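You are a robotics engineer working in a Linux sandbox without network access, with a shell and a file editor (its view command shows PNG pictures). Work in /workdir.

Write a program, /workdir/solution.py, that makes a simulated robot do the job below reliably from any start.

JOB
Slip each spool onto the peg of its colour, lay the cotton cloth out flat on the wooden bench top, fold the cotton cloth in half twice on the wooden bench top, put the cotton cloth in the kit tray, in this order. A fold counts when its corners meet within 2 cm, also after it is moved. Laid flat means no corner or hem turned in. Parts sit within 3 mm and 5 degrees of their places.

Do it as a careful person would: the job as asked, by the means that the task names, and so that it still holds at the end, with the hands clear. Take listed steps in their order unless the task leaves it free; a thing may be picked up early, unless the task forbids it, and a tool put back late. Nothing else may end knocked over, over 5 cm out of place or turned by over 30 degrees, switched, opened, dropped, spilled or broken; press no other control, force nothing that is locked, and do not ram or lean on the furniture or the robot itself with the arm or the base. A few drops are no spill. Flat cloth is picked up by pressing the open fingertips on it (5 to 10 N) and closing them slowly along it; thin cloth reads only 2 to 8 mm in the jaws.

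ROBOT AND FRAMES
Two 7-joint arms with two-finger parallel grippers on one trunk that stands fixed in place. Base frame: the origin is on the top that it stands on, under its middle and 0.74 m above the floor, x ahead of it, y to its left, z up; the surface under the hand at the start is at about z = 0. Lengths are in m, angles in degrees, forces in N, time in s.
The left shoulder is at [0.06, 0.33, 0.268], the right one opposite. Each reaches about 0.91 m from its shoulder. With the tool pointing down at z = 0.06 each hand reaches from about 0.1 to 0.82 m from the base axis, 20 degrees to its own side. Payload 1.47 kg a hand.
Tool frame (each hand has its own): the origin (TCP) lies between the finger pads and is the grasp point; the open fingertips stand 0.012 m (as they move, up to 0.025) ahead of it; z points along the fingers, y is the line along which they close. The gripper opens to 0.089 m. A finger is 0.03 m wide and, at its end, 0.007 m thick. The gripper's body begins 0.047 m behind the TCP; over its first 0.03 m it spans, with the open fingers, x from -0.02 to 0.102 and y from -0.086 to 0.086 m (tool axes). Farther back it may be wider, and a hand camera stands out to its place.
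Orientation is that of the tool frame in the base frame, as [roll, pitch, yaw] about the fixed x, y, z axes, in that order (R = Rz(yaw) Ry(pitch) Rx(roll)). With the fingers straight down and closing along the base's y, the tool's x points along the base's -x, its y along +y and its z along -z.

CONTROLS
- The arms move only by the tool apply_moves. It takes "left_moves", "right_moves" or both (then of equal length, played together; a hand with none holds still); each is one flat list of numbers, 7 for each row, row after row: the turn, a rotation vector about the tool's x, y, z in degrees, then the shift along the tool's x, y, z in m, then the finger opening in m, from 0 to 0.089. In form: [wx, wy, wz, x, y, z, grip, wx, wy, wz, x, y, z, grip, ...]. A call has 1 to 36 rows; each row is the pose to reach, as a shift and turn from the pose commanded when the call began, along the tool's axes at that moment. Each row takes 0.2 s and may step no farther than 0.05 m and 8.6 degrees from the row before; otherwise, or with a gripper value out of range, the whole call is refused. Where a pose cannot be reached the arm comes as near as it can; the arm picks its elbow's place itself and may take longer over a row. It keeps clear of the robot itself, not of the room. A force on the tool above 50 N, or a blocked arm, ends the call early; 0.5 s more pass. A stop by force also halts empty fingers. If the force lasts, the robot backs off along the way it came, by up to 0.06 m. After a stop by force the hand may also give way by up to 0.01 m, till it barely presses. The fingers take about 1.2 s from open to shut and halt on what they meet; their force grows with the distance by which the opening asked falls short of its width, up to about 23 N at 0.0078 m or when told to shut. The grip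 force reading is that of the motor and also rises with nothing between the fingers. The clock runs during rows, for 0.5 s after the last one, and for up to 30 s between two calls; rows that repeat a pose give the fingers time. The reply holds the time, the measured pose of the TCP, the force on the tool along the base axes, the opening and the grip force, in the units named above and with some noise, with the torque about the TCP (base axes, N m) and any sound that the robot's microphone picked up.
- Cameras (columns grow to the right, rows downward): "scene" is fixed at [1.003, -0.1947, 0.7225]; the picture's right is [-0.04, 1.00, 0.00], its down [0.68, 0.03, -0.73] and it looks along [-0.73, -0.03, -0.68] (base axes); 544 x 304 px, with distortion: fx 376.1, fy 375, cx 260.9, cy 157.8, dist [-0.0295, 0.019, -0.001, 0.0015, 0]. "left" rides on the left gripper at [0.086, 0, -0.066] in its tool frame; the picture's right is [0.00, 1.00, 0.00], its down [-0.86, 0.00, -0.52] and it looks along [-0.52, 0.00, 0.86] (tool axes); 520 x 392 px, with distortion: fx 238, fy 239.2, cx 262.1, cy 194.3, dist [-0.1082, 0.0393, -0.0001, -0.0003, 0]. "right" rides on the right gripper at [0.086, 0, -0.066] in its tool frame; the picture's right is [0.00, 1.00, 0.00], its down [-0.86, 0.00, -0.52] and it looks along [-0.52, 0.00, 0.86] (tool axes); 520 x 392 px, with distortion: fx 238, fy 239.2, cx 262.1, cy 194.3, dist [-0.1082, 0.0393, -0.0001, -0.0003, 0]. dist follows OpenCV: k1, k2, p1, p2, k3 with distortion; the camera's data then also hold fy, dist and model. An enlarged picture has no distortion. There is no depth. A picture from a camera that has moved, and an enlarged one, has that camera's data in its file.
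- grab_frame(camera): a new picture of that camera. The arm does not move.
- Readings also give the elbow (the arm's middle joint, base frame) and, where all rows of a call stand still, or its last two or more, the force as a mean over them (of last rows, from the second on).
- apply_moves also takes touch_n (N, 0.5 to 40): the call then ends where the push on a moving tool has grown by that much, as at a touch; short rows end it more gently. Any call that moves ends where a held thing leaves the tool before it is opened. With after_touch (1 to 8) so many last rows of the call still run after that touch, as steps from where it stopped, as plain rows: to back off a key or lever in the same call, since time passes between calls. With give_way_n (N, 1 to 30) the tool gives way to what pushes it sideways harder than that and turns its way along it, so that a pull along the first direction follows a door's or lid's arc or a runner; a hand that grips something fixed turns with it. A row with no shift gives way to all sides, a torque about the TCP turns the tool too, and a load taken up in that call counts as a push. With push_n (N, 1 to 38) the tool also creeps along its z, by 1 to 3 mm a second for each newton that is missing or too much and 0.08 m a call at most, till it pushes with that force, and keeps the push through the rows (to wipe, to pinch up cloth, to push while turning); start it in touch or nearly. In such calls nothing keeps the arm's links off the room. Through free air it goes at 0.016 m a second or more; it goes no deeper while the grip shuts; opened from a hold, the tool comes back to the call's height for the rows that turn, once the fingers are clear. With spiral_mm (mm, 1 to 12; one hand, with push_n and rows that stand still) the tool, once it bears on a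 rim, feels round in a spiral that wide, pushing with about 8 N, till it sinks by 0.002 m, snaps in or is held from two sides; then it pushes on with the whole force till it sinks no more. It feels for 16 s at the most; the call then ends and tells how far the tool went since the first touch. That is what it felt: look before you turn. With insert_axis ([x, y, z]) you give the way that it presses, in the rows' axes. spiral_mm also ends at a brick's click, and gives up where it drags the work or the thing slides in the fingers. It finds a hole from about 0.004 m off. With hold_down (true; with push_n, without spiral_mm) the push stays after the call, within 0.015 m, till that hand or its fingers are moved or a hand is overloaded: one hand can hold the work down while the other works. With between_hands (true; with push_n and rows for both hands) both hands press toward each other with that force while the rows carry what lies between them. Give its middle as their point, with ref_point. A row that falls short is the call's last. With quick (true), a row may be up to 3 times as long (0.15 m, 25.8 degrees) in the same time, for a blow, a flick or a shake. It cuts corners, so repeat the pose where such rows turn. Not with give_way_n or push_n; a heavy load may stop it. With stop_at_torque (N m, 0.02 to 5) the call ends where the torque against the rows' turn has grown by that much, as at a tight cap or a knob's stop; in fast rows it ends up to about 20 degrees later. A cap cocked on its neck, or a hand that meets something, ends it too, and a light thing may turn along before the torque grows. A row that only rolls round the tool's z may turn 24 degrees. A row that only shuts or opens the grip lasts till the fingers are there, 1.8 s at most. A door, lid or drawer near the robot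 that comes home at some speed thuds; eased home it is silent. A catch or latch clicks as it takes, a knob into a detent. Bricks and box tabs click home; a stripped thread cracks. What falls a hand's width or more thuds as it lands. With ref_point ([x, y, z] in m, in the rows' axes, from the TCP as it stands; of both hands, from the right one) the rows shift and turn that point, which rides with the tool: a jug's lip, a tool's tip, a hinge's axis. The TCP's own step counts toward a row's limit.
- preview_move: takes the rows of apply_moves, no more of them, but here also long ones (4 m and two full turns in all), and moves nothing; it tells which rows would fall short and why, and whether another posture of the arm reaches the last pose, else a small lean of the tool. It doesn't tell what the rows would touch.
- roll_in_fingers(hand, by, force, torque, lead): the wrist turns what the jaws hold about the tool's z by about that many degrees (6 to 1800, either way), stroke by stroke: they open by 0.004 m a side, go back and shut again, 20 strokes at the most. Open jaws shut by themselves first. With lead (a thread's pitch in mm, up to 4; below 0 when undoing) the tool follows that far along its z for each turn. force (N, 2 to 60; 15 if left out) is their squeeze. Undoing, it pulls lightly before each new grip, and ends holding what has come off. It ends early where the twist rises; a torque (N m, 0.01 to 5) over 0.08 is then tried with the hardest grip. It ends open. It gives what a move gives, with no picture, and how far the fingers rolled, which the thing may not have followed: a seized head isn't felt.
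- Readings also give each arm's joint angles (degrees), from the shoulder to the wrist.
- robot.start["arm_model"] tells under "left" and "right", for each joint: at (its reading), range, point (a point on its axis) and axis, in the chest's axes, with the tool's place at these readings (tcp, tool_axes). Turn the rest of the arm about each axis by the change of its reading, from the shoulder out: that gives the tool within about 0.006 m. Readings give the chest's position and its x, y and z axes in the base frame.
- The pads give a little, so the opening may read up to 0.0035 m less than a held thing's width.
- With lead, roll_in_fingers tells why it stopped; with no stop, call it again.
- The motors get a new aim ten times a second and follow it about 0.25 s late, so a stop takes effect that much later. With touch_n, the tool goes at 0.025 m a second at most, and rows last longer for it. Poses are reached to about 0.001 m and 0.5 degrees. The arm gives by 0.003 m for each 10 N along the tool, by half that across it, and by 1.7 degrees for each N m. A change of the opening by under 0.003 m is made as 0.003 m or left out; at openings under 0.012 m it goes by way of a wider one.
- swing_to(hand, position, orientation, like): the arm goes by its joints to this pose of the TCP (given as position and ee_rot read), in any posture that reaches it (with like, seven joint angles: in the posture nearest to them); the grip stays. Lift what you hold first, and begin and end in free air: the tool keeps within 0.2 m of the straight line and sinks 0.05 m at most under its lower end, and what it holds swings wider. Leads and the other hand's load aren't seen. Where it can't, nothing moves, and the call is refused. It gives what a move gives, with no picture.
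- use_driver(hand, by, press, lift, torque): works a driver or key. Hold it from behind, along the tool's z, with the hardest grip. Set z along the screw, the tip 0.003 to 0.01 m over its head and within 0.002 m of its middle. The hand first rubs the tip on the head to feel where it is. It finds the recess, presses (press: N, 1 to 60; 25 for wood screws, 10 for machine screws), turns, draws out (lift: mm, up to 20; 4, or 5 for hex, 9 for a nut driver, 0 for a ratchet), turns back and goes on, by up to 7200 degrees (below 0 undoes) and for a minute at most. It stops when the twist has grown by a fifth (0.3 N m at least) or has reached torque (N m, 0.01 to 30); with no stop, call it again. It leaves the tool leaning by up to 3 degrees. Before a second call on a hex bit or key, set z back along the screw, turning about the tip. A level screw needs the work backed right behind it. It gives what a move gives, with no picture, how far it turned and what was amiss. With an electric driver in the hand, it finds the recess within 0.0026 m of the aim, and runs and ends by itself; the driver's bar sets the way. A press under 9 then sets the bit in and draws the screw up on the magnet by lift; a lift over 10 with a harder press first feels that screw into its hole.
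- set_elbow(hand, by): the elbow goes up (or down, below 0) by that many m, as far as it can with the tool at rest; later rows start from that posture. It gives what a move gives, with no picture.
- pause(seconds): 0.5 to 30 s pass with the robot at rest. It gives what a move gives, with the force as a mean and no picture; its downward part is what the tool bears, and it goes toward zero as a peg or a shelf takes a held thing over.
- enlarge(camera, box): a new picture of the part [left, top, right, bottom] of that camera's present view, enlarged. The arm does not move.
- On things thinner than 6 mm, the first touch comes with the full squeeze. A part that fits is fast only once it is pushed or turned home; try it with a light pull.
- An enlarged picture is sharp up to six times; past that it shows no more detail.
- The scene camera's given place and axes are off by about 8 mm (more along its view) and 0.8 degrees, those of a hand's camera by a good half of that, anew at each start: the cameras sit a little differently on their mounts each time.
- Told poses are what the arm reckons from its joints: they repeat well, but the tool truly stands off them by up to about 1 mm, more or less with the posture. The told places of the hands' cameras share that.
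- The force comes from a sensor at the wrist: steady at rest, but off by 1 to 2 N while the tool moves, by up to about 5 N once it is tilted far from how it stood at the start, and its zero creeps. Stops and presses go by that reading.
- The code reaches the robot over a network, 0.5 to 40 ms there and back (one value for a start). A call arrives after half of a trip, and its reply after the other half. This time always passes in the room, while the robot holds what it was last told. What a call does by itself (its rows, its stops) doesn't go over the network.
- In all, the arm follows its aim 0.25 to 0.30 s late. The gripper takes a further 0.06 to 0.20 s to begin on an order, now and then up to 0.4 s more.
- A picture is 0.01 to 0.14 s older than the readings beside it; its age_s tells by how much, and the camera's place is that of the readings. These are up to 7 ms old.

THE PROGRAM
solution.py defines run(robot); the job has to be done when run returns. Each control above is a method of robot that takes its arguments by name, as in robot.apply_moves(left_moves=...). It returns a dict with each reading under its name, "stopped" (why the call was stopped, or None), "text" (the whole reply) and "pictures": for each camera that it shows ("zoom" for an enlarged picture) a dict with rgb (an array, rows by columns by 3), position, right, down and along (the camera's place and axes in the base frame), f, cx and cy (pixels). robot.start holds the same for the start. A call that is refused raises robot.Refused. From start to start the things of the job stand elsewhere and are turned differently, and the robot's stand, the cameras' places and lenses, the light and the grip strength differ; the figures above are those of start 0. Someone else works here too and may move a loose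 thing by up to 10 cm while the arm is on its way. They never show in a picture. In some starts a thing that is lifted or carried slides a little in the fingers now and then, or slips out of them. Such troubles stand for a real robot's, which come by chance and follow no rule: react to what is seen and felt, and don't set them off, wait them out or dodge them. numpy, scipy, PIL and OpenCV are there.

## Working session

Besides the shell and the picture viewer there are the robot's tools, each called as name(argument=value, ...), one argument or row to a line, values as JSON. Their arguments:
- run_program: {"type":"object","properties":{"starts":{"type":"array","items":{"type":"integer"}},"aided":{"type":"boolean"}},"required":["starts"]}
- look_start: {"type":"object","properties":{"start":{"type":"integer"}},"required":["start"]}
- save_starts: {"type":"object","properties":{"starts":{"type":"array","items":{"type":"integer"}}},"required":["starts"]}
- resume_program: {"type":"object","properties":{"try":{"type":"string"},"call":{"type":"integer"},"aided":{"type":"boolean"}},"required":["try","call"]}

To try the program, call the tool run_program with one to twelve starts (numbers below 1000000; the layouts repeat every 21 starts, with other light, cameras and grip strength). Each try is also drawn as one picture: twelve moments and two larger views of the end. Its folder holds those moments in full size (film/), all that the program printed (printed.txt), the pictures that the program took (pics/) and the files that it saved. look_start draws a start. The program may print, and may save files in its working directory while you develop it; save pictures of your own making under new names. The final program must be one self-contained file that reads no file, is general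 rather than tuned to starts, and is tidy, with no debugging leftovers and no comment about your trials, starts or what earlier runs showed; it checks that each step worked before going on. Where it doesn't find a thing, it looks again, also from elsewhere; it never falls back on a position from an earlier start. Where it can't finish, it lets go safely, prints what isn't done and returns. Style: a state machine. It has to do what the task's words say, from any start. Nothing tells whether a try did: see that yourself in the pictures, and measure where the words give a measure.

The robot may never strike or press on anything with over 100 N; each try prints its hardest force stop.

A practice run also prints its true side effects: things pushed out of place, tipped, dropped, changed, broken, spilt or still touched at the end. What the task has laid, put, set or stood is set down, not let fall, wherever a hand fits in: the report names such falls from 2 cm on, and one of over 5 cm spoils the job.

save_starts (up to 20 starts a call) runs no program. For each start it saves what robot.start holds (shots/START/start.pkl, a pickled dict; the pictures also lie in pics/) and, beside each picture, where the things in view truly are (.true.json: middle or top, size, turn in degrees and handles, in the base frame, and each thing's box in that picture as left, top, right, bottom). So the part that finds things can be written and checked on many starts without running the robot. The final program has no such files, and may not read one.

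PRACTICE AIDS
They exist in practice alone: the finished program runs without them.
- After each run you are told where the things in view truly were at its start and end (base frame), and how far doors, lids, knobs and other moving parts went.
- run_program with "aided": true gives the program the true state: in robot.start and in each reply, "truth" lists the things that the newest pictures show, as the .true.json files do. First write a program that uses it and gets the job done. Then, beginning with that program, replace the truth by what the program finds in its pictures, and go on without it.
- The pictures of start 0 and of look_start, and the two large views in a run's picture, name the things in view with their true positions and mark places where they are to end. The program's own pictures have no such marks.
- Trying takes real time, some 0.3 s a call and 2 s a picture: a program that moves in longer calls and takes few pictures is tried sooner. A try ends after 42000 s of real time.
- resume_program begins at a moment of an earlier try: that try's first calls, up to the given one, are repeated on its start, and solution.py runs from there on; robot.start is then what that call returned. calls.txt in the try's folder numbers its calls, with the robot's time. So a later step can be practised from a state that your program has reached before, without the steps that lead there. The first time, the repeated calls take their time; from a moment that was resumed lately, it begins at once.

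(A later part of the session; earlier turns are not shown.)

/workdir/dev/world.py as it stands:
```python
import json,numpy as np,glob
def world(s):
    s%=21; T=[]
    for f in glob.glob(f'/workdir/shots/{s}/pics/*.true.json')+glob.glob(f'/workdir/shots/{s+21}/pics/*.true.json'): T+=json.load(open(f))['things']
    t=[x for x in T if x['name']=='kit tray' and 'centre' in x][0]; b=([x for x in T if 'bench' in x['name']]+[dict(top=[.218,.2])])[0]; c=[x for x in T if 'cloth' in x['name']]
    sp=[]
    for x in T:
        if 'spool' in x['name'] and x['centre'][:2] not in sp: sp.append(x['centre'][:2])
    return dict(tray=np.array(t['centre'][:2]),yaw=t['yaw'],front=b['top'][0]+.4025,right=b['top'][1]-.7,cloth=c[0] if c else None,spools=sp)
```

```bash
cd /workdir; cat dev/fake.py; cat dev/dry.py
```

```text
# kinematic stand-in for the robot with a crude renderer and a scripted cloth, to catch errors offline
import pickle,numpy as np,json,glob,os,sys,cv2
from scipy.spatial.transform import Rotation
from world import world
WOOD=np.array([205.,171,140]); HANDS=('left','right')
def tinted(t,g): return WOOD*g*np.exp([t[0],0,t[1]])
def tw(a): return np.array([np.cos(np.radians(a)),np.sin(np.radians(a))])
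def perp(v): return np.array([-v[1],v[0]])
def unit(v): return v/np.linalg.norm(v)
class Fake:
    class Refused(Exception): pass
    def __init__(s,n,ns):
        s.start=pickle.load(open(f'/workdir/shots/{n}/start.pkl','rb')); s.ns=ns; s.w=w=world(n); s.rng=np.random.default_rng(n)
        s.r=dict(s.start); s.r['pictures']={}
        s.arm={h:ns['Arm'](h,s.start['arm_model'][h],np.array(s.start['chest position'])) for h in HANDS}
        t=cv2.GaussianBlur(s.rng.normal(size=(1200,1200)).astype(np.float32),(0,0),2.0); s.tex=1+0.035*t/t.std()
        u=tw(w['yaw']); v=perp(u); s.cols=list(ns['COLOURS'].values())
        s.pegs=[w['tray']+0.1275*v+a*u for a in (.09,.03,-.03,-.09)]
        sp=[]
        for p in w['spools']:
            if all(np.linalg.norm(np.subtract(p,q))>0.02 for q in sp): sp.append(np.array(p))
        s.lying={3:float(os.environ['TOPPLE'])} if os.environ.get('TOPPLE') else {}; s.spools=sp; s.held={h:None for h in HANDS}; s.lays=0; s.closed={}
        c=np.array(w['cloth']['own_corners'])[:,:2]; s.hem(c[2],c[3],0.13); s.log=[]
    def hem(s,a,b,depth):
        e=unit(b-a); n=perp(e); s.poly=np.array([a,b,b+n*0.06,(a+b)/2+n*depth*0.8,a+n*0.06]); s.origin=(a+b)/2; s.e=e
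    def rect(s,c,t,L,W,e,origin):
        p=perp(t); s.poly=np.array([c+t*L/2*i+p*W/2*j for i,j in ((1,-1),(1,1),(-1,1),(-1,-1))]); s.e=e; s.origin=origin
    def R(s,h): return Rotation.from_euler('xyz',s.r[h+'_ee_rot'],degrees=True).as_matrix()
    def P(s,h): return np.array(s.r[h+'_position'])
    def _set(s,h,p,R,q):
        s.r[h+'_position']=list(p); s.r[h+'_ee_rot']=list(Rotation.from_matrix(R).as_euler('xyz',degrees=True)); s.r[h+'_joint angles']=list(q)
    def swing_to(s,hand,position,orientation,like):
        s._set(hand,position,Rotation.from_euler('xyz',orientation,degrees=True).as_matrix(),like); s.r['time_s']=round(s.r['time_s']+3.5,1); return dict(s.r)
    def apply_moves(s,left_moves=None,right_moves=None,**o):
        tag=s.ns['Dev'].tag; before={h:(s.P(h),s.R(h)) for h in HANDS}; released=[]
        if left_moves and right_moves: assert len(left_moves)==len(right_moves)
        for h,m in (('left',left_moves),('right',right_moves)):
            if m is None: continue
            m=np.array(m).reshape(-1,7); p0=s.P(h); R0=s.R(h); q=np.array(s.r[h+'_joint angles']); pp,Rp=p0,R0; assert len(m)<=36
            if tag=='spread' and h=='left' and o.get('touch_n',9)<2: m=m.copy(); d=np.linalg.norm(p0-s.P('right')); m[:,3:6]*=(0.329-d)/(0.345-d)
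            for row in m:
                p=p0+R0@row[3:6]; R=R0@Rotation.from_rotvec(row[:3],degrees=True).as_matrix()
                assert np.linalg.norm(p-pp)<=0.05 and s.ns['turn_between'](R,Rp)<=8.6,('row too long',np.linalg.norm(p-pp),s.ns['turn_between'](R,Rp))
                q2=s.arm[h].inverse(q,p,R,steps=30); q=q if q2 is None else q2; pp,Rp=p,R
            s._set(h,p,R,q); g=m[-1,6]; pad=(p+0.012*R[:,2])
            if g==0 and s.held[h] is None:
                k=[i for i,x in enumerate(s.spools) if np.linalg.norm(x-pad[:2])<0.01]
                s.held[h]=k[0] if k and tag=='mount_spools' else 'cloth'; s.closed[h]=pad[:2]
            elif g>0.01 and s.held[h] is not None:
                if s.held[h]=='cloth': released.append(h)
                else: s.spools[s.held[h]]=(before[h][0]+0.012*before[h][1][:,2])[:2]; s.lying.pop(s.held[h],0)
                s.held[h]=None
            s.r[h+'_width']=g if s.held[h] is None else 0.004 if s.held[h]=='cloth' else 0.033; s.r[h+'_gripper_force']=22 if g==0 else 0
            if 'push_n' in o and tag in ('haul','bring_out','turn_round') and (h=='right' or right_moves is None):
                D=R@R0.T; s.poly=(s.poly-p0[:2])@D[:2,:2].T+p[:2]; s.origin=s.poly.mean(0)
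        if released:
            mid=np.mean([before[h][0][:2] for h in released],axis=0); X=np.array([1.,0])
            if tag=='spread' and len(released)==2:
                s.lays+=1; s.rect(mid+[0.009-0.325+0.1775,0],X,0.355,0.355,perp(X),mid)
                if s.lays<int(os.environ.get('LAYS',1)): p=s.poly; s.poly=np.array([p[0],p[1]-0.06*perp(X),p[1]-0.12*X,p[2],p[3]])
            elif tag=='spread':
                a,b=s.poly[:2].copy(); d=mid-s.closed[released[0]]; near=np.linalg.norm(a-s.closed[released[0]])<np.linalg.norm(b-s.closed[released[0]])
                if near: a=a+d; b=a+unit(b-a)*min(np.linalg.norm(b-a),0.28)
                else: b=b+d; a=b+unit(a-b)*min(np.linalg.norm(b-a),0.28)
                s.hem(a,b,0.16)
            elif tag=='fold_once': s.rect(mid+[0,0.01-0.0885],X,0.355,0.177,X,mid)
            elif tag=='fold_twice': c=np.array([s.poly[:,0].min()+0.089,s.poly[:,1].mean()]); s.rect(c,X,0.177,0.177,X,c)
            elif tag=='stow':
                d=s.ns['Dev'].job.place.tray.bay; t=tw(s.w['yaw']); s.rect(d,t,0.177,0.177,t,d)
        if tag=='feel_edge' and o.get('touch_n')==3:
            s.r['right_position'][0]=s.w['front']+0.0196; return dict(s.r,stopped='touch')
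        s.r['time_s']=round(s.r['time_s']+0.5+0.2*(len(left_moves or right_moves)//7),1); return dict(s.r)
    def pause(s,seconds): return dict(s.r)
    def camera(s,h):
        R=s.R(h); return dict(position=s.P(h)+R@[0.086,0,-0.066],right=R@[0,1,0.],down=R@[-0.8562,0,-0.5167],along=R@[-0.5167,0,0.8562],f=238.,cx=262.1,cy=194.3)
    def render(s,c):
        X,Y=np.meshgrid((np.arange(520)-c['cx'])/c['f'],(np.arange(392)-c['cy'])/c['f']); ray=X[...,None]*c['right']+Y[...,None]*c['down']+c['along']
        k=-1/np.minimum(ray[...,2:],-1e-3); at=lambda z:c['position'][:2]+ray[...,:2]*k*(c['position'][2]-z)
        p=at(0); on=(p[...,0]<s.w['front']+0.011)&(p[...,1]>s.w['right']-0.015); q=np.where(on[...,None],p,at(-0.74)); q=((q+1.2)/0.002).astype(np.float32)
        im=cv2.remap(s.tex,q[...,0],q[...,1],cv2.INTER_LINEAR,borderMode=cv2.BORDER_WRAP)[...,None]*WOOD
        def disc(x,r,z,col):
            d=at(z)-x; im[d[...,0]**2+d[...,1]**2<r*r]=col
        for x,col in zip(s.pegs,s.cols): disc(x,0.021,0.007,tinted(col,0.5))
        p=at(0.003); inside=np.zeros(p.shape[:2],bool)
        for a,b in zip(s.poly,np.roll(s.poly,-1,0)):
            inside^=((a[1]>p[...,1])!=(b[1]>p[...,1]))&(p[...,0]<(b[0]-a[0])*(p[...,1]-a[1])/(b[1]-a[1]+1e-12)+a[0])
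        inside&=p[...,0]<s.w['front']+0.021
        white=np.cos(2*np.pi*((p-s.origin)@s.e-0.0045)/0.0236)>0.75
        im[inside]=tinted((-0.45,0.65),0.55); im[inside&white]=tinted((-0.2,0.25),1.1)
        for i,x in enumerate(s.spools):
            if i in s.held.values(): continue
            if i in s.lying:
                d=at(0.026)-x; a=tw(s.lying[i]); u,v=np.abs(d@a),np.abs(d@perp(a)); im[(u<0.021)&(v<0.017)]=tinted((-0.1,0.02),1.2); im[(u<0.0175)&(v<0.0155)]=tinted(s.cols[i],0.5); continue
            for z in (0.008,0.016,0.024,0.032,0.04): disc(x,0.015,z,tinted(s.cols[i],0.5))
            disc(x,0.017,0.048,tinted((-0.1,0.02),1.2)); disc(x,0.005,0.048,WOOD*0.3)
        return dict(c,rgb=np.clip(cv2.GaussianBlur(im,(0,0),0.6)-4,0,255).astype(np.uint8))
    def grab_frame(s,camera): return dict(stopped=None,pictures={camera:s.start['pictures']['scene'] if camera=='scene' else s.render(s.camera(camera))})
    def enlarge(s,camera,box):
        c=s.camera(camera); k=520/(box[2]-box[0])/1.07; assert min(box)>=0 and box[2]<=520 and box[3]<=392
        c.update(f=238*k,cx=260+(c['cx']-(box[0]+box[2])/2)*k,cy=196+(c['cy']-(box[1]+box[3])/2)*k); return dict(stopped=None,pictures={'zoom':s.render(c)})
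def load(n,path='/workdir/solution.py'):
    os.makedirs(f'/tmp/start{n}',exist_ok=True); os.chdir(f'/tmp/start{n}')
    ns={}; exec(compile(open(path).read(),path,'exec'),ns); real=ns["_share"]; ns["hanging_depth"]=lambda *a:real(*a)*0+(0.3 if ns["Dev"].job.visits["spread"]>=int(os.environ.get("BUNCH",0)) else 0.2); return ns
import os; os.environ['OMP_NUM_THREADS']=os.environ['OPENBLAS_NUM_THREADS']='1'
import sys,time; sys.path.insert(0,'/workdir/dev')
from fake import *
cv2.setNumThreads(1)
n=int(sys.argv[1]); ns=load(n,'/workdir/dev/try.py'); f=Fake(n,ns); t=time.time(); ns['run'](f); L=open('log.txt').read().splitlines()
short={'survey':'V','mount_spools':'M','feel_edge':'E','inspect':'.','spread':'S','haul':'h','fold_once':'1','bring_out':'b','fold_twice':'2','turn_round':'r','stow':'T','finish':'F'}
print(n,''.join(short[l.split()[1]] if l.startswith('STATE') else '!' if l.startswith('TROUBLE') else 'd' if l.startswith('DRAW (True') else '' for l in L),'sim',f.r['time_s'],'cpu',round(time.time()-t),L[-1],*[l[:330] for l in L if l.startswith('TROUBLE')][:1])
```

```bash
cd /workdir; sed -n 444,468p runs/037_start66/log.txt | cut -c1-300; for s in 65 67 73; do grep -A18 "STATE stow" runs/037_start$s/log.txt | grep "^  \[" | cut -c1-170; echo; done
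```

```text
STATE stow t 573.1 real 3572
  [300] t=579.3 l p=[0.6673, 0.0631, 0.0888] o=[-6, -6, -52] F=[-1.1, 0.9, 0.8] w=0.0795 gf=0.0 j=[5, 48, 6, 81, 56, 63, 151]  
  [300] t=579.3 r p=[0.6685, -0.1843, 0.0893] o=[6, -5, 52] F=[-0.6, -0.6, -0.9] w=0.0801 gf=0.0 j=[4, 47, -10, 82, 61, 77, 141]  
  [301] t=581.4 l p=[0.6411, 0.0022, 0.0044] o=[-6, -6, -52] F=[-0.8, 1.3, 0.4] w=0.0795 gf=0.0 j=[10, 56, 10, 82, 60, 52, 145]  
  [301] t=581.4 r p=[0.6423, -0.1251, 0.0042] o=[6, -5, 52] F=[-1.2, -1.2, -0.6] w=0.0801 gf=0.0 j=[9, 52, -8, 87, 67, 67, 135]  
  [302] t=584.4 l p=[0.6424, 0.0218, 0.021] o=[-6, -5, -52] F=[-1.4, -1.2, 4.2] w=0.0039 gf=20.7 j=[8, 53, 9, 85, 60, 54, 144]  
  [302] t=584.4 r p=[0.6429, -0.143, 0.0217] o=[6, -6, 52] F=[-2.1, 1.1, 4.3] w=0.0031 gf=20.2 j=[8, 50, -8, 87, 66, 70, 136]  
CLAMP (True, {'right': [642, -148], 'left': [647, 27]}, [(0.0039, 20.7), (0.0031, 20.2)])
  [303] t=592.2 l p=[0.457, 0.2614, 0.255] o=[-156, -13, -44] F=[-2.7, -5.5, -0.3] w=0.0031 gf=20.3 j=[-18, 0, 6, 119, 39, 88, 0]  
  [303] t=592.2 r p=[0.4157, 0.1209, 0.2583] o=[124, 7, 23] F=[0.7, 6.1, -0.2] w=0.0031 gf=19.7 j=[22, 5, 28, 115, 12, 39, 98]  
  [304] t=594.0 l p=[0.4447, 0.3665, 0.2579] o=[-163, -18, -42] F=[-4.4, -7.6, 0.3] w=0.0031 gf=20.0 j=[-24, 8, 0, 108, 30, 100, -12]  
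  [304] t=594.0 r p=[0.3869, 0.2271, 0.2626] o=[117, 9, 23] F=[2.5, 8.1, 0.3] w=0.0036 gf=19.9 j=[35, 18, 27, 99, -7, 40, 126]  
  [305] t=600.9 l p=[0.2706, 0.4436, 0.0418] o=[157, -18, -43] F=[-4.3, -7.2, 0.4] w=0.0031 gf=20.3 j=[-70, 15, 26, 140, 12, 69, -74]  
  [305] t=600.9 r p=[0.2114, 0.2998, 0.0484] o=[157, 10, 22] F=[2.6, 7.6, -0.2] w=0.0039 gf=19.8 j=[62, 37, 14, 105, -39, 18, 130]  
  [306] t=604.7 l p=[0.2827, 0.472, 0.1357] o=[157, -18, -42] F=[-1.0, 0.8, 0.2] w=0.0179 gf=0.0 j=[-84, 5, 38, 133, 13, 86, -74]  
  [306] t=604.7 r p=[0.1986, 0.2716, 0.1371] o=[157, 9, 21] F=[-1.0, -0.6, -0.5] w=0.0185 gf=0.1 j=[56, 23, 23, 112, -29, 26, 123]  
STOW ([321, 334], 67, [157.0, -18.0, -42.0])
STATE inspect t 604.7 real 4035
  [307] t=605.6 l p=[0.2833, 0.4725, 0.1601] o=[157, -18, -42] F=[-1.1, 0.6, 0.0] w=0.0179 gf=0.1 j=[-84, 2, 38, 131, 14, 90, -74]  
  [308] t=606.4 r p=[0.1991, 0.273, 0.1409] o=[157, 9, 22] F=[-1.0, 0.1, 1.3] w=0.0185 gf=0.1 j=[56, 23, 22, 112, -29, 26, 122]  STOP stopped in row 1 (left hand): the arm was blocked (arm near the other arm); the commanded pose is now the meas
  [309] t=607.2 r p=[0.1986, 0.2715, 0.1442] o=[156, 9, 21] F=[-1.1, -0.2, 0.0] w=0.0185 gf=0.1 j=[56, 22, 23, 112, -28, 26, 122]  
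TROUBLE the arm fell short ['inspect:1879', 'see_cloth:1111', 'tour:989', 'reach:437', 'rise:424', 'go:349'] lsway-26
TRUE trouble call 309 [[263, 444, 11], [275, 446, 7], [261, 448, 7], [270, 448, 12]] open 0.26 top 0.026 spread [7, 14]
inspect: the arm fell short
STATE inspect t 607.2 real 4042
  [189] t=374.9 l p=[0.6673, 0.0646, 0.0875] o=[-6, -5, -52] F=[0.6, -0.3, -0.1] w=0.08 gf=0.1 j=[5, 48, 6, 81, 56, 63, 150]  
  [189] t=374.9 r p=[0.6668, -0.1825, 0.0872] o=[6, -6, 52] F=[-0.2, -0.7, -0.4] w=0.08 gf=0.1 j=[4, 47, -9, 82, 60, 77, 142]  
  [190] t=377.0 l p=[0.6418, 0.0036, 0.0054] o=[-6, -6, -52] F=[-0.1, 0.4, -0.2] w=0.08 gf=0.0 j=[10, 56, 9, 82, 60, 52, 145]  
  [190] t=377.0 r p=[0.6416, -0.1208, 0.005] o=[6, -5, 52] F=[0.0, -0.9, -0.5] w=0.08 gf=0.1 j=[10, 52, -7, 87, 67, 66, 135]  
  [191] t=380.1 l p=[0.6418, 0.0215, 0.0213] o=[-6, -5, -52] F=[-0.4, -1.8, 3.8] w=0.0031 gf=27.8 j=[8, 53, 9, 85, 60, 54, 144]  
  [191] t=380.1 r p=[0.6421, -0.1396, 0.0218] o=[6, -6, 52] F=[-1.4, 0.9, 5.0] w=0.0031 gf=27.7 j=[8, 51, -8, 87, 66, 69, 136]  
  [192] t=388.0 l p=[0.5451, 0.298, 0.2548] o=[-144, -3, -46] F=[0.2, -3.6, -1.0] w=0.0028 gf=27.6 j=[-20, 11, 5, 106, 42, 83, 8]  
  [192] t=388.0 r p=[0.5438, 0.1421, 0.2499] o=[156, -14, 48] F=[0.3, 3.4, -0.5] w=0.0031 gf=27.5 j=[23, 31, 11, 84, 50, 60, 31]  
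  [193] t=389.7 l p=[0.5717, 0.4176, 0.2576] o=[-145, -4, -46] F=[-0.3, -4.9, -0.8] w=0.0028 gf=27.6 j=[-28, 26, 1, 84, 37, 97, 3]  
  [193] t=389.7 r p=[0.5629, 0.2611, 0.2547] o=[155, -13, 48] F=[0.7, 4.6, -0.5] w=0.0031 gf=27.5 j=[34, 52, 11, 52, 42, 60, 48]  
  [194] t=395.9 l p=[0.3828, 0.4372, 0.0422] o=[175, -4, -46] F=[-0.2, -6.3, -0.2] w=0.0028 gf=27.7 j=[-37, 21, -1, 130, 35, 69, -68]  
  [194] t=395.9 r p=[0.3693, 0.2864, 0.0497] o=[175, 3, 24] F=[0.7, 5.8, -0.4] w=0.0031 gf=27.6 j=[64, 43, -2, 94, 26, 22, 46]  
  [195] t=399.1 l p=[0.386, 0.4672, 0.1356] o=[175, -4, -45] F=[0.3, 0.2, -0.1] w=0.018 gf=0.1 j=[-39, 11, -3, 124, 30, 83, -62]  
  [195] t=399.1 r p=[0.3667, 0.2569, 0.1396] o=[174, 2, 23] F=[0.1, -0.2, -1.0] w=0.018 gf=0.0 j=[65, 29, -5, 100, 22, 31, 50]  
  [196] t=400.0 l p=[0.3862, 0.4669, 0.1596] o=[175, -4, -45] F=[0.6, 0.0, -0.2] w=0.018 gf=0.1 j=[-39, 9, -4, 123, 30, 86, -60]  

  [176] t=344.9 l p=[0.668, 0.0618, 0.0884] o=[-6, -6, -52] F=[0.6, -0.1, 0.2] w=0.0801 gf=0.0 j=[5, 48, 7, 81, 55, 62, 150]  
  [176] t=344.9 r p=[0.667, -0.1904, 0.0871] o=[6, -6, 51] F=[-0.2, 0.2, 0.1] w=0.0801 gf=0.1 j=[3, 47, -9, 81, 60, 77, 141]  
  [177] t=347.1 l p=[0.6419, 0.0002, 0.005] o=[-6, -5, -52] F=[0.6, 0.6, 0.2] w=0.0801 gf=0.0 j=[10, 56, 10, 82, 60, 52, 146]  
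  [177] t=347.1 r p=[0.6426, -0.1265, 0.0059] o=[6, -5, 52] F=[-0.6, -0.3, 0.1] w=0.0801 gf=0.0 j=[9, 52, -7, 87, 67, 67, 136]  
  [178] t=350.2 l p=[0.6423, 0.0199, 0.0223] o=[-6, -5, -52] F=[-0.7, -1.8, 5.6] w=0.0033 gf=28.6 j=[7, 53, 10, 85, 60, 54, 145]  
  [178] t=350.2 r p=[0.6426, -0.1471, 0.0205] o=[6, -5, 52] F=[-1.3, 1.8, 3.8] w=0.0036 gf=28.1 j=[7, 50, -8, 88, 65, 69, 135]  
  [179] t=358.0 l p=[0.4983, 0.2813, 0.2538] o=[-149, -8, -46] F=[-0.9, -7.8, -0.2] w=0.0033 gf=28.4 j=[-20, 5, 6, 114, 41, 85, 4]  
  [179] t=358.0 r p=[0.4734, 0.1374, 0.2585] o=[132, 4, 24] F=[0.8, 7.5, 0.3] w=0.0033 gf=27.9 j=[27, 16, 19, 100, 12, 46, 86]  
  [180] t=359.7 l p=[0.5031, 0.3975, 0.2582] o=[-153, -10, -45] F=[-2.5, -12.1, -0.1] w=0.0033 gf=27.8 j=[-27, 16, 0, 98, 34, 98, -5]  
  [180] t=359.7 r p=[0.4702, 0.2516, 0.2627] o=[127, 6, 24] F=[2.3, 11.7, 0.3] w=0.0036 gf=27.4 j=[40, 32, 16, 77, 2, 50, 105]  
  [181] t=365.9 l p=[0.3175, 0.4464, 0.0416] o=[168, -10, -45] F=[-1.7, -10.7, 0.3] w=0.0033 gf=27.6 j=[-38, 17, -5, 136, 27, 71, -75]  
  [181] t=365.9 r p=[0.2854, 0.2884, 0.0499] o=[167, 5, 23] F=[1.8, 10.7, 0.1] w=0.0045 gf=28.1 j=[56, 38, 14, 105, -16, 14, 92]  
  [182] t=369.9 l p=[0.3253, 0.4772, 0.1368] o=[168, -9, -44] F=[0.4, -0.1, 0.2] w=0.018 gf=0.2 j=[-39, 7, -7, 129, 23, 85, -69]  
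  [182] t=369.9 r p=[0.2793, 0.2593, 0.1382] o=[167, 5, 22] F=[-0.3, 0.1, 0.4] w=0.018 gf=0.1 j=[50, 24, 20, 110, -10, 24, 88]  
  [183] t=370.7 l p=[0.3255, 0.4773, 0.1596] o=[168, -9, -44] F=[0.5, 0.0, 0.4] w=0.018 gf=0.1 j=[-39, 4, -7, 128, 22, 89, -68]  

  [196] t=368.9 l p=[0.6677, 0.044, 0.089] o=[-6, -5, -52] F=[-0.1, 0.3, -0.1] w=0.08 gf=0.0 j=[6, 48, 7, 80, 56, 61, 152]  
  [196] t=368.9 r p=[0.6683, -0.2052, 0.0882] o=[6, -6, 52] F=[0.6, -0.9, 0.8] w=0.08 gf=0.0 j=[3, 48, -11, 80, 61, 79, 140]  
  [197] t=371.1 l p=[0.6426, -0.0176, 0.0046] o=[-6, -5, -52] F=[-0.3, 0.7, -0.4] w=0.08 gf=0.0 j=[11, 57, 10, 80, 60, 51, 147]  
  [197] t=371.1 r p=[0.6421, -0.1449, 0.0053] o=[6, -5, 51] F=[0.4, -1.2, 0.7] w=0.08 gf=0.0 j=[9, 52, -9, 87, 67, 68, 134]  
  [198] t=374.3 l p=[0.6425, 0.003, 0.0223] o=[-6, -6, -52] F=[-1.3, -1.1, 4.3] w=0.0036 gf=27.5 j=[9, 54, 10, 83, 60, 54, 146]  
  [198] t=374.3 r p=[0.6431, -0.1642, 0.0206] o=[6, -6, 52] F=[-0.1, 0.8, 4.5] w=0.0032 gf=28.1 j=[7, 51, -10, 87, 65, 71, 134]  
  [199] t=382.1 l p=[0.5069, 0.224, 0.2536] o=[-155, -12, -44] F=[-2.2, -6.3, -0.4] w=0.0032 gf=28.1 j=[-17, 8, 10, 111, 41, 84, 6]  
  [199] t=382.1 r p=[0.4701, 0.0809, 0.2593] o=[126, 6, 24] F=[1.8, 6.2, 0.4] w=0.0032 gf=28.3 j=[21, 7, 21, 112, 16, 43, 86]  
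  [200] t=383.9 l p=[0.5157, 0.3229, 0.2581] o=[-161, -16, -44] F=[-3.7, -8.3, -0.3] w=0.0032 gf=27.8 j=[-23, 16, 6, 98, 34, 97, -3]  
  [200] t=383.9 r p=[0.464, 0.1817, 0.2623] o=[120, 8, 23] F=[3.5, 8.3, 0.6] w=0.0036 gf=27.8 j=[32, 19, 20, 96, 2, 43, 109]  
  [201] t=390.1 l p=[0.3369, 0.3962, 0.0435] o=[160, -16, -43] F=[-3.3, -7.8, -0.1] w=0.0032 gf=28.4 j=[-33, 16, 0, 137, 27, 69, -72]  
  [201] t=390.1 r p=[0.2845, 0.246, 0.0489] o=[159, 9, 22] F=[2.9, 7.6, 0.7] w=0.0036 gf=28.2 j=[56, 32, 11, 115, -24, 10, 108]  
  [202] t=394.6 l p=[0.3497, 0.4249, 0.1366] o=[160, -16, -42] F=[-0.5, 0.6, -0.4] w=0.018 gf=0.0 j=[-34, 6, -2, 130, 23, 84, -67]  
  [202] t=394.6 r p=[0.2739, 0.2187, 0.1374] o=[159, 8, 21] F=[0.1, -0.5, 0.6] w=0.018 gf=0.1 j=[48, 18, 21, 120, -14, 21, 100]  
  [203] t=395.5 l p=[0.3496, 0.4243, 0.1598] o=[160, -16, -42] F=[-0.2, 0.5, -0.2] w=0.018 gf=0.0 j=[-34, 4, -2, 129, 23, 88, -66]  
```

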